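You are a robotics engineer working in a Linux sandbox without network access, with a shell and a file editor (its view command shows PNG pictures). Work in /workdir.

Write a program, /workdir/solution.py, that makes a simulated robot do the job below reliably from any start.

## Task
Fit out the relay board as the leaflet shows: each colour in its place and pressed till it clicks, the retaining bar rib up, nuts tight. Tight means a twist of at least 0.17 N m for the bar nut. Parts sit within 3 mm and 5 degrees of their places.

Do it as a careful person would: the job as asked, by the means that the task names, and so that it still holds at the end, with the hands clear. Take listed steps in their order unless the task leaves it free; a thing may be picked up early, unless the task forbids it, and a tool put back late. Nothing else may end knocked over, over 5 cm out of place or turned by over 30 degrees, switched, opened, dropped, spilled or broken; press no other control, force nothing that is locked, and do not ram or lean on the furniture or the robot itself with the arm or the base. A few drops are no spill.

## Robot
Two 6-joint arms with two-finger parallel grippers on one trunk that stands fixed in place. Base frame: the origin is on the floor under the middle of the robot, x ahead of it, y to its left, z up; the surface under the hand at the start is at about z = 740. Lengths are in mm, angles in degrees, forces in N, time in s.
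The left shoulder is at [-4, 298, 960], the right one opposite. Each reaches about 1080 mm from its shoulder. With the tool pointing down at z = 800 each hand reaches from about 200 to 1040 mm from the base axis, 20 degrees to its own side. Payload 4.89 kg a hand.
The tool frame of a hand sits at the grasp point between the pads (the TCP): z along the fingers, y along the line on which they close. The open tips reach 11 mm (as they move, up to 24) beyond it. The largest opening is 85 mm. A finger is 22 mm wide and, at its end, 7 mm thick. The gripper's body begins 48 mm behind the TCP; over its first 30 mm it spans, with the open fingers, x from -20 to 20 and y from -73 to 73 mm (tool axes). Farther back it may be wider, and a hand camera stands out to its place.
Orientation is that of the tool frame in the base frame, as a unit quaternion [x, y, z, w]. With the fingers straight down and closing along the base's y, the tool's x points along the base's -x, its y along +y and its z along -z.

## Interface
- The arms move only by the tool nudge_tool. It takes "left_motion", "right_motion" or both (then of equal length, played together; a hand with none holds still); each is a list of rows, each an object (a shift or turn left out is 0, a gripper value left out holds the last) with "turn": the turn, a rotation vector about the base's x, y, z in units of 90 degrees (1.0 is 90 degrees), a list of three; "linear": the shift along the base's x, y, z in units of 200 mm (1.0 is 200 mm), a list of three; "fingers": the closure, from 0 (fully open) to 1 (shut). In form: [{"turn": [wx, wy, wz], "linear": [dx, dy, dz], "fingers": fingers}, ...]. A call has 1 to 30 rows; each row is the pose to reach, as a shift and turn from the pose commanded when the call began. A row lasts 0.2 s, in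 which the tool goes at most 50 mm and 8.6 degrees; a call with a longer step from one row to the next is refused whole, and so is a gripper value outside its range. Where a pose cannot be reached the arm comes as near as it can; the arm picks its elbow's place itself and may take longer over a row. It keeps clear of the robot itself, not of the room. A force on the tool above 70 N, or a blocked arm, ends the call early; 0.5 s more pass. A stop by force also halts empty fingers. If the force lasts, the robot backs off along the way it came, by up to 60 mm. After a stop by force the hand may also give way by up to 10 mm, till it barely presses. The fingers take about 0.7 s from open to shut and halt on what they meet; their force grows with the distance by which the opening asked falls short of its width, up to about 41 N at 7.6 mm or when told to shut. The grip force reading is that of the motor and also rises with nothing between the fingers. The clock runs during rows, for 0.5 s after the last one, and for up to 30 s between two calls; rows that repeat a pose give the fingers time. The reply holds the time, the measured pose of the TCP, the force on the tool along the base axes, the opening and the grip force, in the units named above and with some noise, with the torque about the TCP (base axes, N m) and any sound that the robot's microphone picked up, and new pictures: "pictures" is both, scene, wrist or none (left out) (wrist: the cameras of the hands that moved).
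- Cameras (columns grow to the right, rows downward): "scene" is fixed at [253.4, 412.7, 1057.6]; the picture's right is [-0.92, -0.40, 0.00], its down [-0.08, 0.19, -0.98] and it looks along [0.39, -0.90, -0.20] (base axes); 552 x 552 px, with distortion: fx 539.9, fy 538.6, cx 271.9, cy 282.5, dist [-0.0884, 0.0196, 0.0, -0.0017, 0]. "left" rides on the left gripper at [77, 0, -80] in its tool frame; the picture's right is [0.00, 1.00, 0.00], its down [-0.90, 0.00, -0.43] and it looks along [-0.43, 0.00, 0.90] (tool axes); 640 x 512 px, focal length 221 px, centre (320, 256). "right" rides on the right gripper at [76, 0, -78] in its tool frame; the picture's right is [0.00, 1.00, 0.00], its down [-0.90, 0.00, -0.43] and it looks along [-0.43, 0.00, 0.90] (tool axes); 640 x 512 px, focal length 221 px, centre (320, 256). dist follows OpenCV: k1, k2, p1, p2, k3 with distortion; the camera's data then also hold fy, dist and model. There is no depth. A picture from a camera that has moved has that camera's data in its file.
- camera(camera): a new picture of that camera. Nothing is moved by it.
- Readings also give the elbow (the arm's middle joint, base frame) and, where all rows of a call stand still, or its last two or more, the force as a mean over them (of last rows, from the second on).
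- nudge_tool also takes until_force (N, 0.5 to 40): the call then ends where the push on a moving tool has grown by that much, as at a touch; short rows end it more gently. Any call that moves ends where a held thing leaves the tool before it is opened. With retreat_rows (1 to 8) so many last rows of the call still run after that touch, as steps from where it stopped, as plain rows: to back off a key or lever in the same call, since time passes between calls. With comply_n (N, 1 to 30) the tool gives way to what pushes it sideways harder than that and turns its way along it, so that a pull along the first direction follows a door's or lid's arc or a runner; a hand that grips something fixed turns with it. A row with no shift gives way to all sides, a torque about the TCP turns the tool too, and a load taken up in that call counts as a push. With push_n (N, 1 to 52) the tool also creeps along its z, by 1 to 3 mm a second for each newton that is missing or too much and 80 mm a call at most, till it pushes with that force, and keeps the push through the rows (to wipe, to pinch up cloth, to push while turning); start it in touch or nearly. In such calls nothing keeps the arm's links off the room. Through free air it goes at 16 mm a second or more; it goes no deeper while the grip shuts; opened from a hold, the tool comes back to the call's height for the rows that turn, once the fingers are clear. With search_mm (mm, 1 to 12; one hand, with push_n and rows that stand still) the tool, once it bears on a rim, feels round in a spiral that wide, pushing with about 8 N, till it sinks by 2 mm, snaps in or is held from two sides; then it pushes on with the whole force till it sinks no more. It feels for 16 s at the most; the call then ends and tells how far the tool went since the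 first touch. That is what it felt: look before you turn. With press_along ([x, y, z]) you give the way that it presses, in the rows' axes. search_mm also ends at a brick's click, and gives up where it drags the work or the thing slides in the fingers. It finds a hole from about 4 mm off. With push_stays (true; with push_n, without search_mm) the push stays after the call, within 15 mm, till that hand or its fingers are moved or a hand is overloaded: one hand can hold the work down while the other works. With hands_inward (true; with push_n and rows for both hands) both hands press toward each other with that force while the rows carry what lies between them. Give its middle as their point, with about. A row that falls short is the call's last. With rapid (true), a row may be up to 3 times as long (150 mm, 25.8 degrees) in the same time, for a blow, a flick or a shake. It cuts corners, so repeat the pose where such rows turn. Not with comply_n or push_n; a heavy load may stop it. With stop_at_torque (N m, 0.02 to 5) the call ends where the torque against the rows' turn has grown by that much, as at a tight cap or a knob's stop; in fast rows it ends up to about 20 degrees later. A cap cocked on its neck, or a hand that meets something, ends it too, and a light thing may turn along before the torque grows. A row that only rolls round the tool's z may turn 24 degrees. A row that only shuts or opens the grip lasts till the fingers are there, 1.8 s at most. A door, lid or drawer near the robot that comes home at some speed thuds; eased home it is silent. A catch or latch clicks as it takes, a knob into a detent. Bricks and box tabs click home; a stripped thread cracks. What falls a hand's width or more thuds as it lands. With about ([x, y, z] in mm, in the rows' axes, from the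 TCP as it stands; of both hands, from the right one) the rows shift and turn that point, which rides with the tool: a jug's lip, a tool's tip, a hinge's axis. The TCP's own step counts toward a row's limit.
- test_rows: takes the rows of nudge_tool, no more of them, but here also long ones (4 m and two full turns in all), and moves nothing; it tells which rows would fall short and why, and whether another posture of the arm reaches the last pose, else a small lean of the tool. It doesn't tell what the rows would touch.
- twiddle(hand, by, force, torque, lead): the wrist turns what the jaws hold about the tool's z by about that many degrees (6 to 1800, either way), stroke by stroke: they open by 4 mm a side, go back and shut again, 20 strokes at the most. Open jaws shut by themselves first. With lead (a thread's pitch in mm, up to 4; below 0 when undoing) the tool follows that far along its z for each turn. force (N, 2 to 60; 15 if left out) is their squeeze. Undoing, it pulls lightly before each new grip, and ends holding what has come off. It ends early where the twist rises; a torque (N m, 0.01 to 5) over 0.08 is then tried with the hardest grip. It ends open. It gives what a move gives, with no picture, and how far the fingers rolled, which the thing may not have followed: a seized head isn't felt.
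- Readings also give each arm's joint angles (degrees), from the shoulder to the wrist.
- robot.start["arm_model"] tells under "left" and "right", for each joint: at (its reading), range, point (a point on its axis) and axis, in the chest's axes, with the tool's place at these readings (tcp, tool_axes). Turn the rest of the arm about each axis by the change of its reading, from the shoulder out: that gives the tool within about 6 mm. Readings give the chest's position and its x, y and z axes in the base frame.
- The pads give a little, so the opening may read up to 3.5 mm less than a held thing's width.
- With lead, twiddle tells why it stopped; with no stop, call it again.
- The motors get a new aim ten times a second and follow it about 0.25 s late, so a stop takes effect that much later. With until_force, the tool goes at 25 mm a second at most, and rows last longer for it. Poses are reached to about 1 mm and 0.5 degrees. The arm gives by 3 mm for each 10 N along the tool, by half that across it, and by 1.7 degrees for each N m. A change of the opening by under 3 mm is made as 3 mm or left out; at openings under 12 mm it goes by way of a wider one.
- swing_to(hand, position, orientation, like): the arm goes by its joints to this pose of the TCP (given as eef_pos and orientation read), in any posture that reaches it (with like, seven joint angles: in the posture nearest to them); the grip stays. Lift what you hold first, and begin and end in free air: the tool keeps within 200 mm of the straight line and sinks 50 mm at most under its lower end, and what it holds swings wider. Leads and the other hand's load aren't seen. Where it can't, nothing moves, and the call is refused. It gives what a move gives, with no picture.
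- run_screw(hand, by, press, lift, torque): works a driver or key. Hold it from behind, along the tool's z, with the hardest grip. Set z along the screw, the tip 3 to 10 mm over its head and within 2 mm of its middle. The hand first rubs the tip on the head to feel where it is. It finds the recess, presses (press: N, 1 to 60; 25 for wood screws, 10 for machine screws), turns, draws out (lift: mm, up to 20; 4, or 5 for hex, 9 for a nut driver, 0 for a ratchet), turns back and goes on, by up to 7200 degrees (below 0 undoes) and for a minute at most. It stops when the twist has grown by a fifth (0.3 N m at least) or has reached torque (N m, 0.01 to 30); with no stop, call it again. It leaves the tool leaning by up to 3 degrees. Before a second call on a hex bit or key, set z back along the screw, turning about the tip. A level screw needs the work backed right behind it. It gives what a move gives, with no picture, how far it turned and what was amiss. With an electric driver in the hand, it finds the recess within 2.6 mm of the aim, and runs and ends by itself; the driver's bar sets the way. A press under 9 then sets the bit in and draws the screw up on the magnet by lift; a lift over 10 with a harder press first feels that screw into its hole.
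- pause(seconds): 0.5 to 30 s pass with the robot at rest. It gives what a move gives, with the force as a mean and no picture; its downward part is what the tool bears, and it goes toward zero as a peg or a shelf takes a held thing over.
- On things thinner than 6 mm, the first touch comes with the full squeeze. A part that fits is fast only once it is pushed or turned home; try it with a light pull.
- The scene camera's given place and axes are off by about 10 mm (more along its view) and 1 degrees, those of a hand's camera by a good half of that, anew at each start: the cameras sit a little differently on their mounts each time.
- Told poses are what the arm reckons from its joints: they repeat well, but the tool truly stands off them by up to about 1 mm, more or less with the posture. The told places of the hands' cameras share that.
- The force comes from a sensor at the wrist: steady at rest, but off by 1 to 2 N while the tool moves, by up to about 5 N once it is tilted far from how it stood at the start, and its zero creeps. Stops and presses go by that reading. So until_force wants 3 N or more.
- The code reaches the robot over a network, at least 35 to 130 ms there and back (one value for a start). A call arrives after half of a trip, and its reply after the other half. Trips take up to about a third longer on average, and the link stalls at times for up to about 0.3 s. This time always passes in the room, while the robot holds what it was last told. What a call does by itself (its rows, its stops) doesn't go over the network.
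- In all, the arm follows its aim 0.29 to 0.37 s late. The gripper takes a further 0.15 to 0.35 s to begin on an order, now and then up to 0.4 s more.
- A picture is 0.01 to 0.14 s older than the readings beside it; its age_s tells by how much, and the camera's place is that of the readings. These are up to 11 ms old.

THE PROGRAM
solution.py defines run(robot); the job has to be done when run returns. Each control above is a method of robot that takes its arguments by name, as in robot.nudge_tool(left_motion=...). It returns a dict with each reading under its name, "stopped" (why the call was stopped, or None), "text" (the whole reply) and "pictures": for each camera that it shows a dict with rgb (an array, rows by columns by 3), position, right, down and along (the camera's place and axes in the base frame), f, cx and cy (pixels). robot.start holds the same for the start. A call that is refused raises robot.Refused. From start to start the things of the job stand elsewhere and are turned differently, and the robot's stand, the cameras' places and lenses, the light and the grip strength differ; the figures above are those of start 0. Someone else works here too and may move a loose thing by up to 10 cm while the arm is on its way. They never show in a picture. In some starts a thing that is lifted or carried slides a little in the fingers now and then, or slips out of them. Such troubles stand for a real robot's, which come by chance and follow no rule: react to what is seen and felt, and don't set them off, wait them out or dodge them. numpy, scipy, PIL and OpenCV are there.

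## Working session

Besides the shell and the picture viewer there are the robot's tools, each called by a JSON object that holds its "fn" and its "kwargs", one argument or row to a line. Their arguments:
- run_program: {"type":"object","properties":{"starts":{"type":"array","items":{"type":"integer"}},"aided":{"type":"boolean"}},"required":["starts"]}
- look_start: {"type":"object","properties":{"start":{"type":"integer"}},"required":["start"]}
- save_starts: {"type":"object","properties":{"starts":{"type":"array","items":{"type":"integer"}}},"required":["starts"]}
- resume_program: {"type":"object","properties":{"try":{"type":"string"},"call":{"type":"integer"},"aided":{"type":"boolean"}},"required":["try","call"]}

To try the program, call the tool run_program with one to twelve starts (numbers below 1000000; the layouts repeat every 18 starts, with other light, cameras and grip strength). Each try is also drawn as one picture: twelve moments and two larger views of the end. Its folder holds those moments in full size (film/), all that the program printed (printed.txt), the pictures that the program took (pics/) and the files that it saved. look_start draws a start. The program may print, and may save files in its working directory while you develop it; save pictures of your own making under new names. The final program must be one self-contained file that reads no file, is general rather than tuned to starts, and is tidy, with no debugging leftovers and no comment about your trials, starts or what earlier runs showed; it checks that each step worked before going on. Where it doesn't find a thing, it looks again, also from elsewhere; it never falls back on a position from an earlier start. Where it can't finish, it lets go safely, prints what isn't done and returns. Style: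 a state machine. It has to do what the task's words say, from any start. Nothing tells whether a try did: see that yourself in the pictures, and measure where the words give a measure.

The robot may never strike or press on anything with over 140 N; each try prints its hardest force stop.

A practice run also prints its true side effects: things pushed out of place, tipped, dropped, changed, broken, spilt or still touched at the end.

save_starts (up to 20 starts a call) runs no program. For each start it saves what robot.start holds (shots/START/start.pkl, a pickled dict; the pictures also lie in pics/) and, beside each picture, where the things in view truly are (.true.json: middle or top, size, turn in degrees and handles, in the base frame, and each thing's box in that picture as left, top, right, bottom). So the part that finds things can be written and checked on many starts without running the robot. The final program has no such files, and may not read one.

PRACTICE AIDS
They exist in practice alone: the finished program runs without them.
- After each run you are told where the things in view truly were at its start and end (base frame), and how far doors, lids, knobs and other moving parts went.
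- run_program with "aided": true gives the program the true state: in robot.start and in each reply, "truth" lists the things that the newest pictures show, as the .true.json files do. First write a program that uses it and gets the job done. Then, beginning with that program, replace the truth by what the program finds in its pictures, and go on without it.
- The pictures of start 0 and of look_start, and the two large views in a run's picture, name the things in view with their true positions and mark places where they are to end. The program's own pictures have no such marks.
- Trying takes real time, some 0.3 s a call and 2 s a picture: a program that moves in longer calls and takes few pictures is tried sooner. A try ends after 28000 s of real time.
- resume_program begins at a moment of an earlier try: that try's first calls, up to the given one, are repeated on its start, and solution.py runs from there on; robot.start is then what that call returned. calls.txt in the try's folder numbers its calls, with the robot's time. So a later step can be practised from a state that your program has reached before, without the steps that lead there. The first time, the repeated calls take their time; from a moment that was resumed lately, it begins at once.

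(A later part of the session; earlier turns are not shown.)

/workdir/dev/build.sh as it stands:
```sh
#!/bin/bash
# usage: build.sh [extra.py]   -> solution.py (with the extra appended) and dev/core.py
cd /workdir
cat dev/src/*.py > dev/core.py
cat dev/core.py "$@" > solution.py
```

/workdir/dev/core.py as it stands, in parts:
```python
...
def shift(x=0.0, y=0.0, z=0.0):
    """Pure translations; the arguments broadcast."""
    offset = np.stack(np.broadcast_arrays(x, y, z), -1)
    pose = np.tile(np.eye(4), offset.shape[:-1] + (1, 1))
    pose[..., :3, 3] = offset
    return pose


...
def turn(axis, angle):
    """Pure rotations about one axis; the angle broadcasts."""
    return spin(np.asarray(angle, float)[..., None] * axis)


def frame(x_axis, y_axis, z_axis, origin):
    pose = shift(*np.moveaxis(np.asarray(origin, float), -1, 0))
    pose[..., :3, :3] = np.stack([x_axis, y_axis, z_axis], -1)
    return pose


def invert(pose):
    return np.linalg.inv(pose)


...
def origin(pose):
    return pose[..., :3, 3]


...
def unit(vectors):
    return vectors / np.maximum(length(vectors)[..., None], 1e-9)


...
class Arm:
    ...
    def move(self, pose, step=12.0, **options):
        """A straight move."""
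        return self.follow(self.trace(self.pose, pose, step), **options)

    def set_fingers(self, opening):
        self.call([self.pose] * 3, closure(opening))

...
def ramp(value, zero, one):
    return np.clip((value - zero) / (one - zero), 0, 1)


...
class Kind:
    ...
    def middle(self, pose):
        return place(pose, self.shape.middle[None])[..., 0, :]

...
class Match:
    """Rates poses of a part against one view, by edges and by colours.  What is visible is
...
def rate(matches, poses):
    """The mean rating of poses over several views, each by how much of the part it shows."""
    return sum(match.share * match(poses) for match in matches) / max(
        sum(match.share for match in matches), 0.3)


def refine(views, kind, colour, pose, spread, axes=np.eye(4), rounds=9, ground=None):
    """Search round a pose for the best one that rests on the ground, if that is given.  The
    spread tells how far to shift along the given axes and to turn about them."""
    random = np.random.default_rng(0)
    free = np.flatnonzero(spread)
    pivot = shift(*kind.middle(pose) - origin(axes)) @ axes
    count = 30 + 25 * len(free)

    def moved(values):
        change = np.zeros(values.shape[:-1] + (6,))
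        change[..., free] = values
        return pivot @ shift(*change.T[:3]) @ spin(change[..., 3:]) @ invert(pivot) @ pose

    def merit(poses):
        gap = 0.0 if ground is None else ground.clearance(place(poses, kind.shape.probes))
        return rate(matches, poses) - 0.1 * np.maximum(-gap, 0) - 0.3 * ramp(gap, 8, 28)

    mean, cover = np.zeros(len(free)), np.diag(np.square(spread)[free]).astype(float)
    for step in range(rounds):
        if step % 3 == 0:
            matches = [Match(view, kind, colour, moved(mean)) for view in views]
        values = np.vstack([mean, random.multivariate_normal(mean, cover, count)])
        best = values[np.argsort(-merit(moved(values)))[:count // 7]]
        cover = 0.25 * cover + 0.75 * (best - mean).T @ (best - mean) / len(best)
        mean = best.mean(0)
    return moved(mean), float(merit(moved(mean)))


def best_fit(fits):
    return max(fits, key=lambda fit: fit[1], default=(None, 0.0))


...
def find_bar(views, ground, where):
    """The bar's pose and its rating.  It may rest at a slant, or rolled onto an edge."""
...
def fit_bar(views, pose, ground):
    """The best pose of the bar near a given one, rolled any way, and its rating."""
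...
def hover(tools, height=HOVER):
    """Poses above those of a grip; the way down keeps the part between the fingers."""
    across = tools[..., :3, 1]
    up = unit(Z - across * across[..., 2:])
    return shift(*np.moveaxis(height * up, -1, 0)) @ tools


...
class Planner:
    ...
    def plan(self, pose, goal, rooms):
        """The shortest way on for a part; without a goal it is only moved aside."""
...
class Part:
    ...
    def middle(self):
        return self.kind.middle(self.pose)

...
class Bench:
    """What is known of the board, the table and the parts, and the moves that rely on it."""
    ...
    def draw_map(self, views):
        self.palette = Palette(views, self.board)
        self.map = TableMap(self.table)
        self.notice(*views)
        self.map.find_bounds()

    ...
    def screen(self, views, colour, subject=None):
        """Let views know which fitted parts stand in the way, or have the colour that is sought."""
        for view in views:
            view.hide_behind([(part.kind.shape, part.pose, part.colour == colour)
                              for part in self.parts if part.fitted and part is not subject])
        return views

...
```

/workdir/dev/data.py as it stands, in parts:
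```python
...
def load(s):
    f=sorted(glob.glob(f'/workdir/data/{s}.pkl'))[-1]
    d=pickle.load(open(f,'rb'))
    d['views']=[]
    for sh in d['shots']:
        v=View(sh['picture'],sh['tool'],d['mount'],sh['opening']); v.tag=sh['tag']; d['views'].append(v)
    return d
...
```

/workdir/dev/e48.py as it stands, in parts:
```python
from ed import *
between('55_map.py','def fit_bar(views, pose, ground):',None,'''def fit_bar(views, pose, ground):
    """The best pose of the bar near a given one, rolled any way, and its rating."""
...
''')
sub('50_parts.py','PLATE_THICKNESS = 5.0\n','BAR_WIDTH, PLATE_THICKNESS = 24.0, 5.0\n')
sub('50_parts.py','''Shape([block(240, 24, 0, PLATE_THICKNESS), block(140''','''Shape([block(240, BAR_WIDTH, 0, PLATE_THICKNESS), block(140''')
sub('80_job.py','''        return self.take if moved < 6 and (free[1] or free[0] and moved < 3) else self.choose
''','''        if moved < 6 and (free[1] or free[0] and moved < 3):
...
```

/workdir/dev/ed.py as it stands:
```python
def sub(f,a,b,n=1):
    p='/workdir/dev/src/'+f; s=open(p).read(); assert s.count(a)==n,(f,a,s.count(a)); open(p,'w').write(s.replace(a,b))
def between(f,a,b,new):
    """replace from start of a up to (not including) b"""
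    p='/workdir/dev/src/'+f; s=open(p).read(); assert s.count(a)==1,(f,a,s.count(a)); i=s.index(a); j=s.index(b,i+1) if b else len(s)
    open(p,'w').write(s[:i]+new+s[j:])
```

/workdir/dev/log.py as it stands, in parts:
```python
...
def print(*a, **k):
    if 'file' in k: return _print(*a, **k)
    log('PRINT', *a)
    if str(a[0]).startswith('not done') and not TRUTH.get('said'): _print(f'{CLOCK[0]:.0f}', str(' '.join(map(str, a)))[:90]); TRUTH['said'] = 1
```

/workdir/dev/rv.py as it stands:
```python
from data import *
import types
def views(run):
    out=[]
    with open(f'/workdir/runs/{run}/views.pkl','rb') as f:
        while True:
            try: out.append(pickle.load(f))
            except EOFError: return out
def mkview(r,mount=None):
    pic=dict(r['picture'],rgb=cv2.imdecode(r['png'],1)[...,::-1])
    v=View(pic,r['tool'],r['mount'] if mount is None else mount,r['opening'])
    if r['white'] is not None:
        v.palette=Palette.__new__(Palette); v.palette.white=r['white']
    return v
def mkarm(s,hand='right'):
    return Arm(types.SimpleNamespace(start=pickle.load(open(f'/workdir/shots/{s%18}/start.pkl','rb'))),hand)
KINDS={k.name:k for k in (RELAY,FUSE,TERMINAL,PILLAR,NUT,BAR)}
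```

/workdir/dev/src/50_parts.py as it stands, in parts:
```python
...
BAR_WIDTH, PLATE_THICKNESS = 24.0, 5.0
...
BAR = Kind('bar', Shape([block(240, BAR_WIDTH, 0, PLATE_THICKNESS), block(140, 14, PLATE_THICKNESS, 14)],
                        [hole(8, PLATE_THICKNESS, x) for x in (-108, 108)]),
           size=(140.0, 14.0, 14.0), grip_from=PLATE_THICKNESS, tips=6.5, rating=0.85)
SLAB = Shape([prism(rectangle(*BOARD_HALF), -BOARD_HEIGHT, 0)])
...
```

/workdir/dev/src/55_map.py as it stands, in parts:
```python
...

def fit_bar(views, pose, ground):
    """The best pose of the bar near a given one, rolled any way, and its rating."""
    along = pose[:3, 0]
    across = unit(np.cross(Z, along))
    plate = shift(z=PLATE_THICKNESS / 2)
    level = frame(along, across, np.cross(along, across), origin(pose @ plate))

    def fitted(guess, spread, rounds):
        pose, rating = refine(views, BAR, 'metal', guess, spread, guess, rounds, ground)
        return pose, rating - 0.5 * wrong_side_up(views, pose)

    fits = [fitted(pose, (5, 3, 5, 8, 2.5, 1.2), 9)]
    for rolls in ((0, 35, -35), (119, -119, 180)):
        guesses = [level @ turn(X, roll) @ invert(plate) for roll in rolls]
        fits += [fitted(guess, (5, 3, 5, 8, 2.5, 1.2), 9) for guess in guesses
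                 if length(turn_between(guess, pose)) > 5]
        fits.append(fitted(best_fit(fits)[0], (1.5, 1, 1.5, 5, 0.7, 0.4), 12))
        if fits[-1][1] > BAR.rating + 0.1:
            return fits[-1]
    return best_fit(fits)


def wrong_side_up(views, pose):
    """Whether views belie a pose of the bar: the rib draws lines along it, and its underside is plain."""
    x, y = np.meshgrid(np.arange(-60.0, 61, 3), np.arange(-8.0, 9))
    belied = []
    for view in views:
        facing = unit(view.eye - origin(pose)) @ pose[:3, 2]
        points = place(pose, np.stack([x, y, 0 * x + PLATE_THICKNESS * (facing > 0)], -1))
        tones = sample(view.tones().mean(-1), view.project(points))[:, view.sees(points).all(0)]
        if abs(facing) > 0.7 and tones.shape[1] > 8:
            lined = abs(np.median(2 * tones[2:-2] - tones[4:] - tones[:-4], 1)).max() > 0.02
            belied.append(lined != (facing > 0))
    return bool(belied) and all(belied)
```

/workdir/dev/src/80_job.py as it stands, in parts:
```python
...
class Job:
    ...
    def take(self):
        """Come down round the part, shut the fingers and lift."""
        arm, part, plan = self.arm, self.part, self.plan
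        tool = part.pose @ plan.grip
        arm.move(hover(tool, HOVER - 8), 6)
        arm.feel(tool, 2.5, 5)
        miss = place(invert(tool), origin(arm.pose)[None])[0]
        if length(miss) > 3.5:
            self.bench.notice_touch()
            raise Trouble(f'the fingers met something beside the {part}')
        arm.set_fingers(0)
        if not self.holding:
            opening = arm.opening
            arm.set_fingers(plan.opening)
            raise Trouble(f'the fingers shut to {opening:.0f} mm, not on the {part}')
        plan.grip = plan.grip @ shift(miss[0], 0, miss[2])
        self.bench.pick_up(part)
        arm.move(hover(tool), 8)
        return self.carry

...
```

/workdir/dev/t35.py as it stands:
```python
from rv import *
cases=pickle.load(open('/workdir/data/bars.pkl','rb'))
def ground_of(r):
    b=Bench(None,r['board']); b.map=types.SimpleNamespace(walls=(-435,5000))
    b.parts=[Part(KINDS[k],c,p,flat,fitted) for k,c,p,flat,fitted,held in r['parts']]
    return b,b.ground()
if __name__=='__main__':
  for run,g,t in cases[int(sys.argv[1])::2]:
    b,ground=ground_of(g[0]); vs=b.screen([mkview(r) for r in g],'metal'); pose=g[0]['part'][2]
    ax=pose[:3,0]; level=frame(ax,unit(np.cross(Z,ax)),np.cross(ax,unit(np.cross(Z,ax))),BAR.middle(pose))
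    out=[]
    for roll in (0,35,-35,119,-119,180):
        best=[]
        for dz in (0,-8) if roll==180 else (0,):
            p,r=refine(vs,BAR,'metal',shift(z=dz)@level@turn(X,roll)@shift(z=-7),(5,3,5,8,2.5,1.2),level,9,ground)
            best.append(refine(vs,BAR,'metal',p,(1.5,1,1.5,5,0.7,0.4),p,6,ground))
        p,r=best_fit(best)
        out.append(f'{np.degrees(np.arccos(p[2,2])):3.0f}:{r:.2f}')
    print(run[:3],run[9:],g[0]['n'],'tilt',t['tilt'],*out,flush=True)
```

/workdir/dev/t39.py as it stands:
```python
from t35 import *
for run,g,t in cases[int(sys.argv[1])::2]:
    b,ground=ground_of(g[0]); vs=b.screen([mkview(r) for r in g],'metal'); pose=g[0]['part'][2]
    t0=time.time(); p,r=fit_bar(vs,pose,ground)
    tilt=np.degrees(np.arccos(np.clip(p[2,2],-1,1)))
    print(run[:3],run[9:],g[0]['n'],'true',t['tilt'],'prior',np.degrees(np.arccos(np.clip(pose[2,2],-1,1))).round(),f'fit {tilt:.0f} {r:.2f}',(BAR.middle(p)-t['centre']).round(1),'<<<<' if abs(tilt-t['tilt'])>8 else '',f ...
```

View /tmp/m.png

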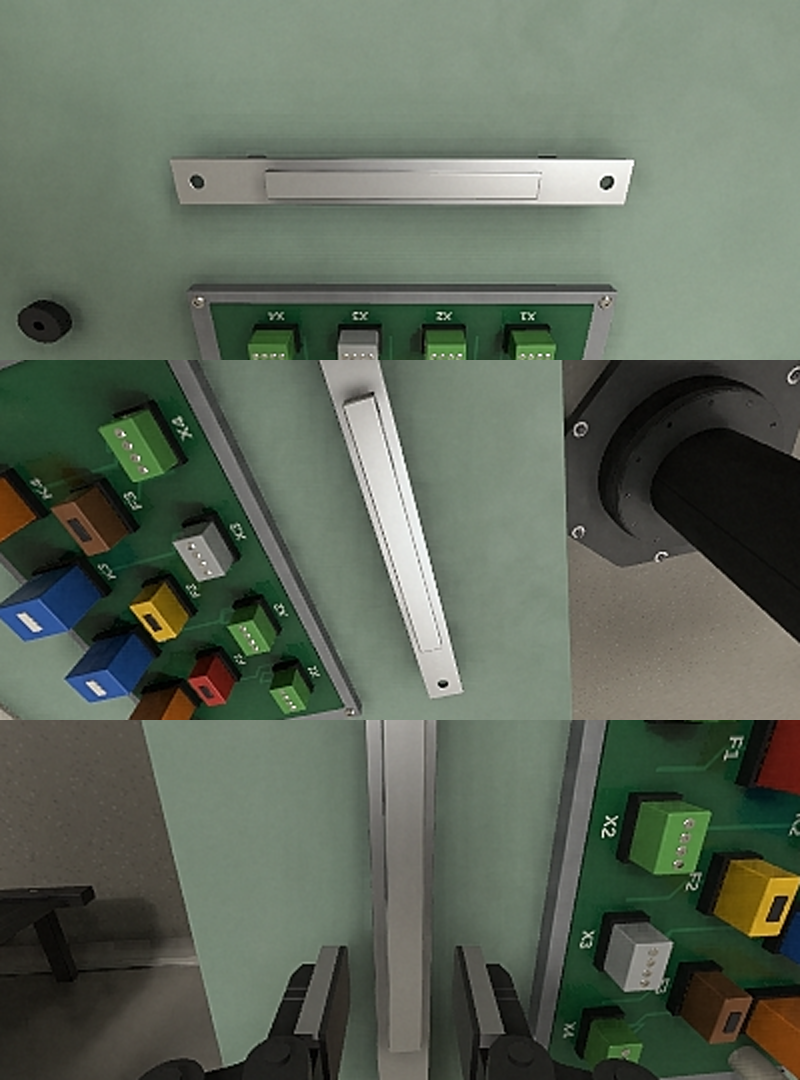

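```bash
cd /workdir/dev; cat > e50.py <<'E'
from ed import *
sub('50_parts.py',"""        return rate(matches, poses) - 0.1 * np.maximum(-gap, 0) - 0.3 * ramp(gap, 8, 28)
""","""        return rate(matches, poses) - 0.1 * np.maximum(-gap, 0) - 0.3 * ramp(gap - prop, 0, 20)
""")
sub('50_parts.py',"""    count = 30 + 25 * len(free)
""","""    count = 30 + 25 * len(free)
    prop = 17 if kind is BAR else 8      # how high something that is not in the ground may hold it up
""")
E
./py e50.py; ./build.sh; (./py t39.py 0 > /tmp/a0.txt & ./py t39.py 1 > /tmp/a1.txt; wait); cat /tmp/a0.txt /tmp/a1.txt | sort | awk '{printf "%s\n", substr($0,1,75)}' | pr -2 -t -w 150
```

```text
022 180 77 true 0 prior 3.0 fit 6 1.20 [-0.5 -0.3 -1.6]	 3s		   027 226 61 true 0 prior 4.0 fit 7 1.19 [ 0.1 -0.9 -1.9]  3s
022 180 84 true 0 prior 3.0 fit 4 1.22 [-1.2  0.2  0.9]	 3s		   027 232 17 true 0 prior 0.0 fit 1 1.22 [-0.2	 0.5 -0.1]  3s
022 184 56 true 0 prior 4.0 fit 7 1.21 [-0.3 -0.8 -2.6]	 3s		   027 232 84 true 0 prior 0.0 fit 0 1.18 [-0.6	 0.7 -0.3]  3s
022 185 79 true 5 prior 4.0 fit 4 1.19 [-1.  -0.2 -1.1]	 3s		   027 233 112 true 5 prior 3.0 fit 4 1.24 [ 0.3  0.8 -0.1]  3s
022 185 86 true 5 prior 5.0 fit 6 1.21 [-1.  -1.  -1.4]	 3s		   027 233 116 true 0 prior 0.0 fit 1 1.21 [ 0.9  1.5 -0.3]  3s
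022 186 70 true 44 prior 42.0 fit 41 1.06 [ 0.1 -0.4 -0.2]  3s		   028 234 151 true 0 prior 3.0 fit 7 1.29 [-0.6  0.5 -2.5]  3s
022 187 59 true 4 prior 4.0 fit 5 1.23 [-0.8  0.1  0.8]	 2s		   028 239 134 true 5 prior 4.0 fit 4 1.23 [-0.3  0.7 -0.2]  3s
022 188 72 true 0 prior 0.0 fit 2 1.27 [-0.6 -0.9  0.4]	 3s		   028 239 141 true 129 prior 57.0 fit 92 0.65 [-78.7 -15.7 -26.2] <<<< 5s
022 190 66 true 0 prior 5.0 fit 4 1.16 [-0.  -0.8 -2.1]	 3s		   028 239 154 true 180 prior 2.0 fit 180 1.34 [-0.9 -0.3 -0.3]	 5s
025 199 17 true 7 prior 6.0 fit 6 1.16 [-0.6  0.1  1.3]	 3s		   028 240 154 true 0 prior 43.0 fit 52 0.52 [57.  14.9	 6.5] <<<< 5s
025 199 78 true 0 prior 0.0 fit 0 1.17 [-0.7  0.4 -0.1]	 3s		   028 240 167 true 178 prior 5.0 fit 177 1.37 [ 0.5 -1.2 -1.8]	 5s
025 200 104 true 0 prior 3.0 fit 6 1.21 [ 1.  -0.1 -2.8]  3s		   028 240 188 true 179 prior 8.0 fit 179 1.38 [ 0.1 -1.2 -1. ]	 5s
025 201 59 true 0 prior 0.0 fit 2 1.23 [-0.5 -0.6  0.5]	 3s		   028 240 195 true 180 prior 27.0 fit 178 1.43 [ 0.1 -1.2 -0.1]  5s
025 204 103 true 0 prior 42.0 fit 51 0.49 [52.3 12.2  6.7] <<<< 5s	   028 245 104 true 0 prior 0.0 fit 1 1.15 [-2.	  1.6  0.4]  3s
025 207 96 true 0 prior 38.0 fit 2 1.02 [3.5 0.9 1.5]  3s		   028 245 133 true 119 prior 95.0 fit 99 0.94 [-5.6  0.9  4.7] <<<< 4s
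025 209 17 true 17 prior 13.0 fit 12 1.17 [ 0.2 -0.3 -0.2]  3s		   028 245 156 true 119 prior 0.0 fit 119 0.75 [-0.7  0.8 -0.2]	 5s
025 209 60 true 0 prior 0.0 fit 1 1.27 [ 0.2 -0.2  0.7]	 2s		   028 245 17 true 17 prior 15.0 fit 13 1.15 [-0.8  1.6 -1.2]  3s
025 210 58 true 0 prior 4.0 fit 7 1.29 [-0.9 -0.8 -3.6]	 2s		   028 247 149 true 0 prior 3.0 fit 7 1.19 [-0.4 -0.3 -2.8]  3s
026 213 19 true 0 prior 0.0 fit 2 1.27 [-1.  -0.6  0.3]	 2s		   028 247 207 true 0 prior 0.0 fit 4 1.20 [-0.2  0.2  0.5]  3s
026 213 78 true 0 prior 0.0 fit 0 1.21 [ 0.3 -0.2  0. ]	 2s		   028 247 214 true 28 prior 28.0 fit 28 1.30 [-0.7  0.2 -0.9]	3s
026 214 17 true 0 prior 0.0 fit 0 1.25 [-0.1 -0.1  0. ]	 3s		   028 247 218 true 0 prior 0.0 fit 0 1.18 [ 0.2  0.8 -0.3]  2s
026 214 88 true 0 prior 0.0 fit 0 1.24 [ 0.2 -0.1  0.1]	 3s		   028 249 19 true 0 prior 1.0 fit 1 1.21 [-1.6 -0.5  0.5]  3s
026 215 61 true 5 prior 3.0 fit 4 1.04 [-0.2  0.6 -0.2]	 2s		   035 224 69 true 0 prior 0.0 fit 2 1.17 [-0.6 -0.4  0.3]  3s
026 215 65 true 0 prior 0.0 fit 0 1.14 [ 0.6  1.5 -0.6]	 3s		   035 256 75 true 0 prior 3.0 fit 6 1.30 [-0.8 -0.2 -3.4]  3s
026 216 57 true 0 prior 4.0 fit 7 1.17 [-0.  -0.3 -2.5]	 3s		   035 257 62 true 5 prior 4.0 fit 4 1.26 [-0.1	 0.2  0.2]  3s
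026 222 57 true 44 prior 42.0 fit 40 1.04 [ 0.1	 0.1 -0.2]  3s		   035 258 57 true 44 prior 43.0 fit 42 1.07 [ 0.  -0.5	 0.1]  3s
026 222 61 true 0 prior 0.0 fit 0 1.19 [ 0.1 -0.  -0.2]	 3s		   035 258 64 true 180 prior 2.0 fit 180 1.33 [-0.4 -0.6 -0.1]	5s
026 229 86 true 0 prior 6.0 fit 4 1.22 [-0.3 -0.4 -3. ]	 3s		   035 259 58 true 4 prior 4.0 fit 5 1.15 [-0.9	 0.4 -0.6]  3s
027 211 62 true 0 prior 4.0 fit 7 1.30 [-0.4 -0.1 -2.5]	 3s		   035 260 56 true 0 prior 0.0 fit 2 1.25 [-0.5	 0.   0.6]  3s
027 212 70 true 0 prior 0.0 fit 4 1.25 [-0.7 -0.2  0.6]	 3s		   035 261 58 true 39 prior 38.0 fit 37 0.96 [ 0.4  0.2 -0.1]  2s
027 218 81 true 0 prior 3.0 fit 4 1.23 [-0.6 -0.4 -2.6]	 3s		   035 261 62 true 0 prior 0.0 fit 1 1.26 [-0.6	 0.5  0.2]  2s
027 221 100 true 5 prior 4.0 fit 4 1.20 [ 0.4 -0.5 -0.1]  3s		   035 262 69 true 0 prior 4.0 fit 7 1.23 [-1.2	 0.2 -2.8]  2s
027 224 66 true 0 prior 0.0 fit 2 1.18 [-0.6 -0.3  0.5]	 3sTraceback (most recent call last):
  File "/workdir/dev/e50.py", line 2, in <module>
    sub('50_parts.py',"""        return rate(matches, poses) - 0.1 * np.maximum(-gap, 0) - 0.3 * ramp(gap, 8, 28)
    ~~~^^^^^^^^^^^^^^^^^^^^^^^^^^^^^^^^^^^^^^^^^^^^^^^^^^^^^^^^^^^^^^^^^^^^^^^^^^^^^^^^^^^^^^^^^^^^^^^^^^^^^^^^^^
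    ""","""        return rate(matches, poses) - 0.1 * np.maximum(-gap, 0) - 0.3 * ramp(gap - prop, 0, 20)
    ^^^^^^^^^^^^^^^^^^^^^^^^^^^^^^^^^^^^^^^^^^^^^^^^^^^^^^^^^^^^^^^^^^^^^^^^^^^^^^^^^^^^^^^^^^^^^^^^^^^^^^
    """)
    ^^^^
  File "/workdir/dev/ed.py", line 2, in sub
    p='/workdir/dev/src/'+f; s=open(p).read(); assert s.count(a)==n,(f,a,s.count(a)); open(p,'w').write(s.replace(a,b))
                                                      ^^^^^^^^^^^^^
AssertionError: ('50_parts.py', '        return rate(matches, poses) - 0.1 * np.maximum(-gap, 0) - 0.3 * ramp(gap, 8, 28)\n', 0)
```

```bash
cd /workdir/dev; sed -i "s/50_parts.py/52_fit.py/" e50.py; ./py e50.py && ./build.sh && (./py t39.py 0 > /tmp/b0.txt & ./py t39.py 1 > /tmp/b1.txt; wait); cat /tmp/a0.txt /tmp/a1.txt | sort | sed 's/ *[0-9]*s$//' > /tmp/a.txt;  cat /tmp/b0.txt /tmp/b1.txt | sort | sed 's/ *[0-9]*s$//' > /tmp/b.txt; diff /tmp/a.txt /tmp/b.txt | grep '^>'
```

```text
> 022 180 77 true 0 prior 3.0 fit 6 1.21 [-0.6  0.5 -0.7]
> 022 184 56 true 0 prior 4.0 fit 6 1.21 [-0.4  0.1 -1.8]
> 022 185 79 true 5 prior 4.0 fit 4 1.19 [-1.  -0.1 -1. ]
> 022 185 86 true 5 prior 5.0 fit 4 1.21 [-0.5 -1.1 -1.1]
> 022 187 59 true 4 prior 4.0 fit 5 1.23 [-0.8  0.1  0.7]
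> 022 190 66 true 0 prior 5.0 fit 6 1.17 [-0.5  0.  -0.8]
> 025 200 104 true 0 prior 3.0 fit 6 1.21 [ 0.4  0.1 -1. ]
> 025 204 103 true 0 prior 42.0 fit 52 0.48 [52.   4.7  6.7] <<<<
> 025 207 96 true 0 prior 38.0 fit 4 0.98 [16.9  1.4  1.9]
> 025 209 60 true 0 prior 0.0 fit 1 1.27 [ 0.2 -0.2  0.8]
> 025 210 58 true 0 prior 4.0 fit 7 1.29 [-1.1 -0.3 -2.7]
> 026 216 57 true 0 prior 4.0 fit 7 1.18 [-0.1  0.  -1.6]
> 026 222 61 true 0 prior 0.0 fit 0 1.19 [ 0.1  0.  -0.2]
> 026 229 86 true 0 prior 6.0 fit 4 1.22 [-0.5  0.  -1.3]
> 027 211 62 true 0 prior 4.0 fit 7 1.31 [-0.6  0.3 -1.3]
> 027 218 81 true 0 prior 3.0 fit 4 1.24 [-1.1 -0.3 -1. ]
> 027 224 66 true 0 prior 0.0 fit 2 1.18 [-0.6 -0.2  0.4]
> 027 226 61 true 0 prior 4.0 fit 8 1.20 [-0.  -0.5 -0.8]
> 027 233 116 true 0 prior 0.0 fit 1 1.21 [ 1.   1.5 -0.3]
> 028 234 151 true 0 prior 3.0 fit 7 1.29 [-0.7  0.2 -1.5]
> 028 239 134 true 5 prior 4.0 fit 4 1.23 [-0.3  0.7 -0.3]
> 028 239 141 true 129 prior 57.0 fit 92 0.65 [-78.7 -15.8 -26.3] <<<<
> 028 240 154 true 0 prior 43.0 fit 52 0.52 [57.  13.2  6.6] <<<<
> 028 240 195 true 180 prior 27.0 fit 177 1.43 [ 0.2 -1.2 -0. ]
> 028 245 104 true 0 prior 0.0 fit 1 1.19 [-1.5  1.9  0.4]
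> 028 245 133 true 119 prior 95.0 fit 99 0.94 [-5.6  1.1  4. ] <<<<
> 028 247 149 true 0 prior 3.0 fit 7 1.19 [-0.7  0.3 -1.1]
> 028 247 218 true 0 prior 0.0 fit 1 1.18 [ 0.2  0.7 -0. ]
> 028 249 19 true 0 prior 1.0 fit 2 1.20 [-1.6 -0.5  0.6]
> 035 224 69 true 0 prior 0.0 fit 2 1.17 [-0.6 -0.3  0.3]
> 035 256 75 true 0 prior 3.0 fit 7 1.30 [-1.   0.2 -2.4]
> 035 259 58 true 4 prior 4.0 fit 5 1.15 [-0.9  0.4 -0.7]
> 035 262 69 true 0 prior 4.0 fit 7 1.23 [-1.4  0.6 -1.8]
```

```bash
cd /workdir/dev; cat > t41.py <<'E'
from t35 import *
for run,g,t in cases[int(sys.argv[1])::2]:
    if t['tilt']>6 or t['centre'][2]<750: continue
    b,ground=ground_of(g[0]); vs=b.screen([mkview(r) for r in g],'metal'); pose=g[0]['part'][2]
    p,r=fit_bar(vs,pose,ground)
    along=p[:3,0]; across=unit(np.cross(Z,along)); lv=frame(along,across,np.cross(along,across),origin(p))
    q,s=refine(vs,BAR,'metal',lv,(1.5,1,1.5,0,0.7,0.4),lv,12,ground)
    print(run[:3],run[9:],g[0]['n'],'true',t['tilt'],f'roll {np.degrees(np.arcsin(p[2,1])):.0f} {r:.2f}',(BAR.middle(p)-t['centre']).round(1),f'level {s:.2f}',(BAR.middle(q)-t['centre']).round(1),flush=True)
E
(./py t41.py 0 > /tmp/a0.txt & ./py t41.py 1 > /tmp/a1.txt; wait); cat /tmp/a0.txt /tmp/a1.txt | sort
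```

```text
022 180 77 true 0 roll -6 1.21 [-0.6  0.5 -0.7] level 1.22 [-0.1  0.5 -1.6]
022 184 56 true 0 roll -6 1.21 [-0.4  0.1 -1.8] level 1.21 [ 0.   0.1 -2.2]
022 185 79 true 5 roll 1 1.19 [-1.  -0.1 -1. ] level 1.19 [-1.1 -0.2 -1.1]
022 185 86 true 5 roll 0 1.21 [-0.5 -1.1 -1.1] level 1.21 [-0.5 -1.1 -1. ]
022 187 59 true 4 roll -3 1.23 [-0.8  0.1  0.7] level 1.22 [-0.8  0.   0.7]
022 190 66 true 0 roll -6 1.17 [-0.5  0.  -0.8] level 1.17 [-0.1 -0.  -0.9]
025 200 104 true 0 roll -6 1.21 [ 0.4  0.1 -1. ] level 1.23 [ 0.7  0.4 -1.4]
025 210 58 true 0 roll -7 1.29 [-1.1 -0.3 -2.7] level 1.28 [-0.7 -0.3 -2.6]
026 213 19 true 0 roll -2 1.27 [-1.  -0.6  0.3] level 1.27 [-1.  -0.7  0. ]
026 214 17 true 0 roll -0 1.25 [-0.1 -0.1  0. ] level 1.25 [-0.  -0.1  0. ]
026 216 57 true 0 roll -7 1.18 [-0.1  0.  -1.6] level 1.16 [ 0.5  0.  -1.6]
026 229 86 true 0 roll -4 1.22 [-0.5  0.  -1.3] level 1.23 [-0.3  0.1 -1.8]
027 211 62 true 0 roll -7 1.31 [-0.6  0.3 -1.3] level 1.29 [-0.   0.4 -1. ]
027 218 81 true 0 roll -4 1.24 [-1.1 -0.3 -1. ] level 1.24 [-0.9  0.  -1.5]
027 221 100 true 5 roll 1 1.20 [ 0.4 -0.5 -0.1] level 1.20 [ 0.4 -0.5 -0.1]
027 226 61 true 0 roll -8 1.20 [-0.  -0.5 -0.8] level 1.20 [ 0.4 -0.3 -0.9]
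027 232 17 true 0 roll -1 1.22 [-0.2  0.5 -0.1] level 1.22 [-0.2  0.4 -0.3]
028 234 151 true 0 roll -7 1.29 [-0.7  0.2 -1.5] level 1.28 [-0.5  0.2 -1.8]
028 239 134 true 5 roll 0 1.23 [-0.3  0.7 -0.3] level 1.23 [-0.3  0.6 -0.3]
028 247 149 true 0 roll -7 1.19 [-0.7  0.3 -1.1] level 1.20 [-0.3  0.3 -1.1]
028 249 19 true 0 roll -2 1.20 [-1.6 -0.5  0.6] level 1.21 [-1.5 -0.5  0.2]
035 256 75 true 0 roll -7 1.30 [-1.   0.2 -2.4] level 1.28 [-0.3  0.1 -2.5]
035 257 62 true 5 roll 0 1.26 [-0.1  0.2  0.2] level 1.26 [-0.1  0.2  0.2]
035 259 58 true 4 roll -4 1.15 [-0.9  0.4 -0.7] level 1.14 [-0.8  0.3 -0.7]
035 262 69 true 0 roll -7 1.23 [-1.4  0.6 -1.8] level 1.23 [-0.8  0.6 -2.2]
```

```bash
cd /workdir/dev; cat > e51.py <<'E'
from ed import *
between('55_map.py',"def fit_bar(views, pose, ground):","def wrong_side_up",'''def rolled(pose, roll):
    """A pose of the bar with its plate where it is, but rolled by an angle from lying rib up."""
    along, plate = pose[:3, 0], shift(z=PLATE_THICKNESS / 2)
    across = unit(np.cross(Z, along))
    return frame(along, across, np.cross(along, across), origin(pose @ plate)) @ turn(X, roll) @ invert(plate)


def fit_bar(views, pose, ground):
    """The best pose of the bar near a given one, rolled any way, and its rating."""
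    def fitted(guess, spread, rounds):
        fit, rating = refine(views, BAR, 'metal', guess, spread, guess, rounds, ground)
        return fit, rating - 0.5 * wrong_side_up(views, fit)

    rough, fine = [], []
    for guesses in ([pose] + [rolled(pose, roll) for roll in (0, 35, -35)],
                    [rolled(pose, roll) for roll in (119, -119, 180)]):
        rough += [fitted(guess, (5, 3, 5, 8, 2.5, 1.2), 9) for guess in guesses]
        best, _ = best_fit(rough)
        if abs(best[2, 1]) < 0.18:       # so small a roll cannot be told from none
            fine.append(fitted(rolled(best, 180 * (best[2, 2] < 0)), (1.5, 1, 1.5, 0, 0.7, 0.4), 12))
        else:
            fine.append(fitted(best, (1.5, 1, 1.5, 5, 0.7, 0.4), 12))
        if fine[-1][1] > BAR.rating + 0.1:
            break
    return best_fit(fine)


''')
sub('50_parts.py',"grip_from=PLATE_THICKNESS, tips=6.5,","grip_from=PLATE_THICKNESS, tips=7.0,")
sub('80_job.py',"""        arm.set_fingers(0)
        if not self.holding:
""","""        arm.set_fingers(0)
        if part.kind is BAR and arm.opening > plan.width + 2.5:      # they have caught the plate under the rib
            arm.set_fingers(plan.opening)
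            arm.move(hover(arm.pose, 2))
            arm.set_fingers(0)
        if not self.holding:
""")
E
./py e51.py && ./build.sh && (./py t39.py 0 > /tmp/b0.txt & ./py t39.py 1 > /tmp/b1.txt; wait); cat /tmp/b0.txt /tmp/b1.txt | sort | sed 's/ prior [0-9.]*//;s/ *[0-9]*s$//' | pr -2 -t -w 150 | expand | tr -s ' '; cat det2.py | head -40
```

```text
022 180 77 true 0 fit 0 1.22 [-0.1 0.5 -1.6] 027 226 61 true 0 fit 0 1.20 [ 0.4 -0.3 -0.9]
022 180 84 true 0 fit 0 1.22 [-0.9 0.2 0.1] 027 232 17 true 0 fit 0 1.22 [-0.2 0.4 -0.3]
022 184 56 true 0 fit 0 1.21 [ 0. 0.1 -2.2] 027 232 84 true 0 fit 0 1.18 [-0.6 0.7 -0.3]
022 185 79 true 5 fit 4 1.19 [-1.1 -0.2 -1.1] 027 233 112 true 5 fit 1 1.24 [ 0.6 0.8 -0.9]
022 185 86 true 5 fit 4 1.21 [-0.5 -1.1 -1. ] 027 233 116 true 0 fit 0 1.21 [ 1. 1.5 -0.4]
022 186 70 true 44 fit 41 1.06 [ 0.1 -0.4 -0.2] 028 234 151 true 0 fit 0 1.28 [-0.4 0.2 -1.9]
022 187 59 true 4 fit 4 1.22 [-0.8 0. 0.7] 028 239 134 true 5 fit 4 1.23 [-0.3 0.6 -0.3]
022 188 72 true 0 fit 0 1.28 [-0.4 -0.8 -0. ] 028 239 141 true 129 fit 92 0.65 [-78.7 -17.7 -26.3] <<<<
022 190 66 true 0 fit 0 1.17 [-0.1 -0. -1. ] 028 239 154 true 180 fit 180 1.34 [-0.9 -0.3 -0.4]
025 199 17 true 7 fit 4 1.15 [-0.7 0. 1.9] 028 240 154 true 0 fit 54 0.50 [56.7 7.6 6.5] <<<<
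025 199 78 true 0 fit 0 1.17 [-0.7 0.4 -0.2] 028 240 167 true 178 fit 179 1.36 [ 0.1 -1.1 -1.6]
025 200 104 true 0 fit 0 1.23 [ 0.7 0.4 -1.4] 028 240 188 true 179 fit 180 1.38 [-0. -1.1 -1.1]
025 201 59 true 0 fit 0 1.22 [-0.4 -0.6 0.1] 028 240 195 true 180 fit 180 1.43 [-0. -1.2 -0.4]
025 204 103 true 0 fit 54 0.47 [51.2 0.5 7.8] <<<< 028 245 104 true 0 fit 0 1.19 [-1.5 1.9 0.3]
025 207 96 true 0 fit 0 0.92 [20.9 1.4 -0. ] 028 245 133 true 119 fit 97 0.91 [-5.5 1.3 1.4] <<<<
025 209 17 true 17 fit 12 1.17 [ 0.2 -0.3 -0.2] 028 245 156 true 119 fit 119 0.75 [-0.7 0.8 -0.2]
025 209 60 true 0 fit 0 1.27 [ 0.2 -0.2 0.6] 028 245 17 true 17 fit 13 1.15 [-0.8 1.6 -1.2]
025 210 58 true 0 fit 0 1.28 [-0.7 -0.3 -2.6] 028 247 149 true 0 fit 0 1.20 [-0.3 0.3 -1.1]
026 213 19 true 0 fit 0 1.27 [-1. -0.7 0. ] 028 247 207 true 0 fit 0 1.21 [ 0.1 0. -0.3]
026 213 78 true 0 fit 0 1.21 [ 0.3 -0.3 0. ] 028 247 214 true 28 fit 28 1.30 [-0.7 0.2 -0.9]
026 214 17 true 0 fit 0 1.25 [-0. -0.1 0. ] 028 247 218 true 0 fit 0 1.19 [ 0.2 0.8 -0.3]
026 214 88 true 0 fit 0 1.24 [ 0.2 -0.1 0.1] 028 249 19 true 0 fit 0 1.21 [-1.5 -0.5 0.2]
026 215 61 true 5 fit 1 1.04 [ 0. 0.7 -0.9] 035 224 69 true 0 fit 0 1.19 [-0.5 -0.3 -0.1]
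026 215 65 true 0 fit 0 1.14 [ 0.6 1.5 -0.7] 035 256 75 true 0 fit 0 1.28 [-0.3 0.1 -2.5]
026 216 57 true 0 fit 0 1.16 [ 0.5 0. -1.6] 035 257 62 true 5 fit 4 1.26 [-0.1 0.2 0.2]
026 222 57 true 44 fit 40 1.04 [ 0.1 0.1 -0.2] 035 258 57 true 44 fit 42 1.07 [ 0. -0.5 0.1]
026 222 61 true 0 fit 0 1.19 [ 0.1 -0. -0.2] 035 258 64 true 180 fit 180 1.33 [-0.4 -0.6 -0.1]
026 229 86 true 0 fit 0 1.23 [-0.3 0.1 -1.9] 035 259 58 true 4 fit 4 1.14 [-0.8 0.3 -0.7]
027 211 62 true 0 fit 0 1.29 [-0. 0.4 -1. ] 035 260 56 true 0 fit 0 1.26 [-0.4 -0.1 0.3]
027 212 70 true 0 fit 0 1.25 [-0.5 -0.2 -0.1] 035 261 58 true 39 fit 37 0.96 [ 0.4 0.1 -0.1]
027 218 81 true 0 fit 0 1.24 [-0.9 0. -1.5] 035 261 62 true 0 fit 0 1.26 [-0.5 0.5 0.1]
027 221 100 true 5 fit 4 1.20 [ 0.4 -0.5 -0.1] 035 262 69 true 0 fit 0 1.23 [-0.8 0.6 -2.3]
027 224 66 true 0 fit 0 1.19 [-0.4 -0.3 0.1]
from data import *
import core,sys,collections
def dbg(views, table, kind, colour, where, count, level=0.0):
    cell = 3
    top = place(kind.rests[0 if kind.round else 1][0], kind.shape.corners)[:, 2].max()
    found = evidence(views, table, colour, level + np.array([11, top - 2]), cell)
    found = (cv2.GaussianBlur(found, (0, 0), 4 / cell) - cv2.morphologyEx(found, cv2.MORPH_OPEN, np.ones((1, 66 // cell))))
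    ims.append(np.dstack([found*255]*2+[where[::cell,::cell]*90]))
    found *= where[::cell, ::cell]
    cells = np.moveaxis(np.indices(found.shape), 0, -1) * cell + MAP_LOW
    for _ in range(count + 3):
        if found.max() < 0.2: break
        pk=found.max()
        near = length(cells - cells.reshape(-1, 2)[found.argmax()]) < kind.shape.radius
        spot = place(table, np.r_[cells[near & (found > 0.7 * found.max())].mean(0), level][None])[0]
        found[near] = 0
        best = views_of(views, spot + Z * top / 2, 3)
        pose, rating = fit_resting(best, kind, colour, spot) if best else (None, 0.0)
        print('  ',round(pk,2),spot,place(pose,kind.shape.middle[None])[0],round(rating,2))
        if rating > kind.rating:
            found[footprint(place(invert(table) @ pose, kind.shape.corners), 8)[::cell, ::cell]] = 0
ims=[]
for a in sys.argv[1:]:
    s,name=a.split(':'); name=name.replace('_',' ')
    d=loadp(int(s)); e=pickle.load(open(f'/workdir/data/det{s}.pkl','rb')); T=e['board']@shift(z=-14)
    vs=[v for v in d['views'] if v.tag in('board','survey')]
    print(s,name,[t['centre'] for t in d['truth'] if t['name']==name])
    where=e['map'].open_top&~footprint(rectangle(*BOARD_HALF),3)
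    dbg(vs,T,*kind_of(name),where,2)
show(ims,3)
```

```bash
cd /workdir/dev; cat > e52.py <<'E'
from ed import *
sub('55_map.py',"""        best, _ = best_fit(rough)
""","""        best, _ = best_fit(rough)
        slid = best @ shift(np.arange(-40.0, 41, 2))
        best = slid[rate([Match(view, BAR, 'metal', best) for view in views], slid).argmax()]
""")
E
cat /tmp/b0.txt /tmp/b1.txt | sort | sed 's/ prior [0-9.]*//;s/ *[0-9]*s$//' > /tmp/a.txt
./py e52.py && ./build.sh && (./py t39.py 0 > /tmp/b0.txt & ./py t39.py 1 > /tmp/b1.txt; wait); cat /tmp/b0.txt /tmp/b1.txt | sort | sed 's/ prior [0-9.]*//;s/ *[0-9]*s$//' > /tmp/b.txt; diff /tmp/a.txt /tmp/b.txt | grep '^>' | tr -s ' '; cat det.py; ls /workdir/data | head -80 | tr '\n' ' '
```

```text
> 025 204 103 true 0 fit 50 0.51 [52.4 23.4 6.5] <<<<
> 025 207 96 true 0 fit 0 1.12 [-0.2 1.1 0.4]
> 028 239 141 true 129 fit 92 0.62 [-78.7 -18. -26.3] <<<<
> 028 240 154 true 0 fit 51 0.54 [57.3 28. 6.4] <<<<
> 028 245 104 true 0 fit 0 1.19 [-1.3 2. 0.2]
from dbg import *
for s in map(int,sys.argv[1:]):
    d=loadp(s); d['board']=d['board']@shift(z=2.1)
    robot=types.SimpleNamespace(start=pickle.load(open(f'/workdir/shots/{s}/start.pkl','rb')))
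    b=Bench(Arm(robot,d['hand']),d['board']); vs=[v for v in d['views'] if v.tag in('board','survey')]
    t0=time.time(); b.draw_map(vs); b.take_stock(vs); out=[]
    for p in b.parts:
        ts=[t for t in d['truth'] if kind_of(t['name'])==(p.kind,p.colour)]
        e=min(length((p.middle-t['centre'])[:2]) for t in ts)
        if e>2.5: out.append(f'{p} {e:.1f}')
    print(s,len(b.parts),out,round(time.time()-t0),flush=True)
0.pkl 1.pkl 10.pkl 11.pkl 12.pkl 13.pkl 14.pkl 15.pkl 16.pkl 17.pkl 2.pkl 3.pkl 4.pkl 5.pkl 6.pkl 7.pkl 8.pkl 9.pkl bars.pkl det0.pkl det1.pkl det10.pkl det11.pkl det12.pkl det13.pkl det14.pkl det15.pkl det16.pkl det17.pkl det2.pkl det3.pkl det4.pkl det5.pkl det6.pkl det7.pkl det8.pkl det9.pkl terms.pkl 
```

```bash
cd /workdir/dev; cat > t42.py <<'E'
from rv import *
import os,core
runs=sorted(d for d in os.listdir('/workdir/runs') if os.path.exists(f'/workdir/runs/{d}/views.pkl') and d[:3]>='025')
for run in runs[int(sys.argv[1])::2]:
    R=[]
    with open(f'/workdir/runs/{run}/views.pkl','rb') as f:
        try:
            while True:
                R.append(pickle.load(f))
                if R[-1]['parts']: break
        except EOFError: continue
    first=R[-1]; s=int(run.split('start')[1]); hand='right' if origin(first['board'])[1]<0 else 'left'
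    ts=[t for r in R for t in (r['truth'] or []) if t['name']=='retaining bar']
    if not ts: continue
    arm=mkarm(s,hand); arm.mount=first['mount']; b=Bench(arm,first['board'])
    vs=[mkview(r,arm.mount) for r in R if r['state'] in('confirm_board','calibrate_camera','map_table')]
    b.draw_map(vs); t0=time.time()
    p,r=find_bar(vs,b.ground(),b.map.open_top); t=ts[0]
    tilt=np.degrees(np.arccos(np.clip(p[2,2],-1,1)))
    print(run[:3],run[9:],'true',t['tilt'],f'fit {tilt:.0f} {r:.2f}',(BAR.middle(p)-t['centre']).round(0),'<<<<' if abs(tilt-t['tilt'])>8 else '',f'{time.time()-t0:.0f}s',flush=True)
E
(./py t42.py 0 > /tmp/a0.txt & ./py t42.py 1 > /tmp/a1.txt; wait); cat /tmp/a0.txt /tmp/a1.txt | sort | pr -2 -t -w 150 | expand | tr -s ' '
```

```text
025 199 true 7 fit 5 1.01 [-0. 0. 2.] 6s 027 224 true 0 fit 0 1.17 [-0. -0. 0.] 9s
025 200 true 0 fit 0 1.19 [ 0. 1. -2.] 6s 027 226 true 0 fit 0 1.13 [ 0. -0. -1.] 8s
025 201 true 0 fit 0 1.11 [ 0. -0. 0.] 6s 027 232 true 0 fit 0 1.17 [-0. 0. -0.] 8s
025 204 true 44 fit 42 0.95 [ 1. -0. -0.] 10s 027 233 true 5 fit 1 1.13 [ 0. 0. -0.] 9s
025 207 true 39 fit 38 0.93 [-0. 0. -0.] 10s 028 234 true 0 fit 0 1.25 [-0. 0. -1.] 9s
025 209 true 17 fit 4 0.97 [ 0. -0. 0.] <<<< 6s 028 236 true 0 fit 0 1.18 [-1. 1. -1.] 9s
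025 210 true 0 fit 0 1.20 [-1. -0. -2.] 6s 028 239 true 5 fit 4 1.22 [-0. 0. -1.] 10s
025 211 true 0 fit 0 1.24 [-0. 0. -1.] 6s 028 240 true 44 fit 43 1.02 [ 0. -1. -0.] 10s
026 212 true 0 fit 1 0.88 [ 0. 18. 2.] 9s 028 243 true 39 fit 52 0.93 [-1. 7. 4.] <<<< 16s
026 213 true 0 fit 0 1.23 [-1. -0. 0.] 6s 028 245 true 17 fit 17 1.08 [-0. 1. -0.] 10s
026 214 true 0 fit 0 1.24 [ 1. -0. 0.] 6s 028 247 true 0 fit 0 1.17 [-1. 0. -1.] 8s
026 215 true 5 fit 1 0.95 [-0. -0. -1.] 6s 028 249 true 0 fit 0 1.20 [-1. -0. 0.] 10s
026 216 true 0 fit 0 1.11 [-0. -0. -0.] 6s 035 224 true 0 fit 0 1.20 [-0. -0. -0.] 8s
026 221 true 5 fit 4 1.20 [-0. -1. -0.] 6s 035 256 true 0 fit 0 1.19 [-1. 1. -2.] 10s
026 222 true 44 fit 42 1.02 [ 0. 0. -0.] 6s 035 257 true 5 fit 4 1.23 [-1. 1. -0.] 8s
026 229 true 0 fit 0 1.21 [-1. 0. -1.] 6s 035 258 true 44 fit 42 1.04 [ 0. -0. 0.] 9s
027 211 true 0 fit 0 1.25 [-1. 1. -1.] 6s 035 259 true 4 fit 4 1.15 [-1. 0. -1.] 9s
027 212 true 0 fit 0 1.19 [ 0. -0. -0.] 7s 035 260 true 0 fit 0 1.25 [-0. 0. 0.] 8s
027 218 true 0 fit 0 1.23 [-1. -0. -1.] 7s 035 261 true 39 fit 38 0.98 [ 0. 0. -0.] 10s
027 221 true 5 fit 4 1.19 [-0. -1. -1.] 6s 035 262 true 0 fit 0 1.21 [-1. 1. -2.] 8s
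```

```bash
cd /workdir/dev; cat > t43.py <<'E'
from rv import *
import os,core
for run in sys.argv[1:]:
    R=[]
    with open(f'/workdir/runs/{run}/views.pkl','rb') as f:
        while True:
            R.append(pickle.load(f))
            if R[-1]['parts']: break
    first=R[-1]; s=int(run.split('start')[1]); hand='right' if origin(first['board'])[1]<0 else 'left'
    t=[t for r in R for t in (r['truth'] or []) if t['name']=='retaining bar'][0]
    print(t,'old',[(BAR.middle(p[2])-t['centre'],p[2][2,:3]) for p in first['parts'] if p[0]=='bar'])
    arm=mkarm(s,hand); arm.mount=first['mount']; b=Bench(arm,first['board'])
    vs=[mkview(r,arm.mount) for r in R if r['state'] in('confirm_board','calibrate_camera','map_table')]
    b.draw_map(vs)
    _r=refine
    def spy(views,kind,c,pose,spread,*a):
        p,r=_r(views,kind,c,pose,spread,*a)
        print('   ',(BAR.middle(pose)-t['centre']).round(0),pose[2,:3],'->',(BAR.middle(p)-t['centre']).round(0),p[2,:3],round(r,2),wrong_side_up(views,p))
        return p,r
    core.refine=spy
    p,r=find_bar(vs,b.ground(),b.map.open_top)
    core.refine=_r
E
./py t43.py 026_start212 028_start243
```

```text
{'name': 'retaining bar', 'centre': [447.0, -317.0, 747.0], 'size': [240.0, 24.0, 14.0], 'yaw': -91.0, 'tilt': 0, 'foot_top_z': [740.0, 754.0]} old [(array([ 0.59, 18.51,  0.31]), array([ 0.  , -0.04,  1.  ]))]
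    [ 1. 23.  9.] [0. 0. 1.] -> [ 1. 17.  3.] [-0.01 -0.05  1.  ] 0.87 False
    [ 1. 23.  9.] [0. 0. 1.] -> [ 1. 17.  3.] [-0.01 -0.05  1.  ] 0.87 False
    [ 4. 23.  8.] [0.   0.57 0.82] -> [ 3. 23. 16.] [-0.03  0.48  0.88] 0.83 False
    [-1. 23.  8.] [ 0.   -0.57  0.82] -> [-1. 23. 17.] [-0.03 -0.52  0.86] 0.86 False
    [ 1. 17.  3.] [-0.01  0.    1.  ] -> [ 0. 18.  2.] [-0.01 -0.    1.  ] 0.88 False
    [ 5. 23.  2.] [ 0.    0.87 -0.48] -> [ 3. 24. 20.] [-0.03  0.66 -0.75] 0.82 True
    [-3. 24.  2.] [ 0.   -0.87 -0.48] -> [-2. 23. 11.] [-0.01 -0.66 -0.75] 0.84 True
    [ 1. 23. -0.] [ 0.  0. -1.] -> [ 1. 24. 11.] [-0.03 -0.02 -1.  ] 0.88 True
    [ 1. 17.  3.] [-0.01  0.    1.  ] -> [ 0. 18.  2.] [-0.01 -0.    1.  ] 0.88 False
{'name': 'retaining bar', 'centre': [598.0, -454.0, 753.0], 'size': [240.0, 24.0, 14.0], 'yaw': -2.0, 'tilt': 39, 'foot_top_z': [740.0, 766.0]} old [(array([ 0.11,  0.61, -0.24]), array([0.  , 0.62, 0.78]))]
    [-1.  9.  3.] [0. 0. 1.] -> [-0. 13.  8.] [0.06 0.23 0.97] 0.77 False
    [-1.  9.  3.] [0. 0. 1.] -> [-0. 13.  8.] [0.06 0.23 0.97] 0.77 False
    [-1.  7.  2.] [0.   0.57 0.82] -> [1. 6. 3.] [0.01 0.78 0.63] 0.93 False
    [-1. 12.  2.] [ 0.   -0.57  0.82] -> [-4. 18. 13.] [ 0.06 -0.33  0.94] 0.71 False
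    [-1.  6.  3.] [0.01 0.78 0.63] -> [-1.  7.  4.] [0.01 0.78 0.62] 0.93 False
    [-1.  5. -4.] [ 0.    0.87 -0.48] -> [2. 8. 6.] [0.03 0.8  0.6 ] 0.83 False
    [-1. 13. -4.] [ 0.   -0.87 -0.48] -> [-0.  3. -1.] [ 0.   -0.75 -0.66] 0.74 True
    [-1.  9. -6.] [ 0.  0. -1.] -> [-3.  5.  4.] [ 0.08  0.23 -0.97] 0.67 True
    [-1.  6.  3.] [0.01 0.78 0.63] -> [-1.  7.  4.] [0.01 0.78 0.62] 0.93 False
```

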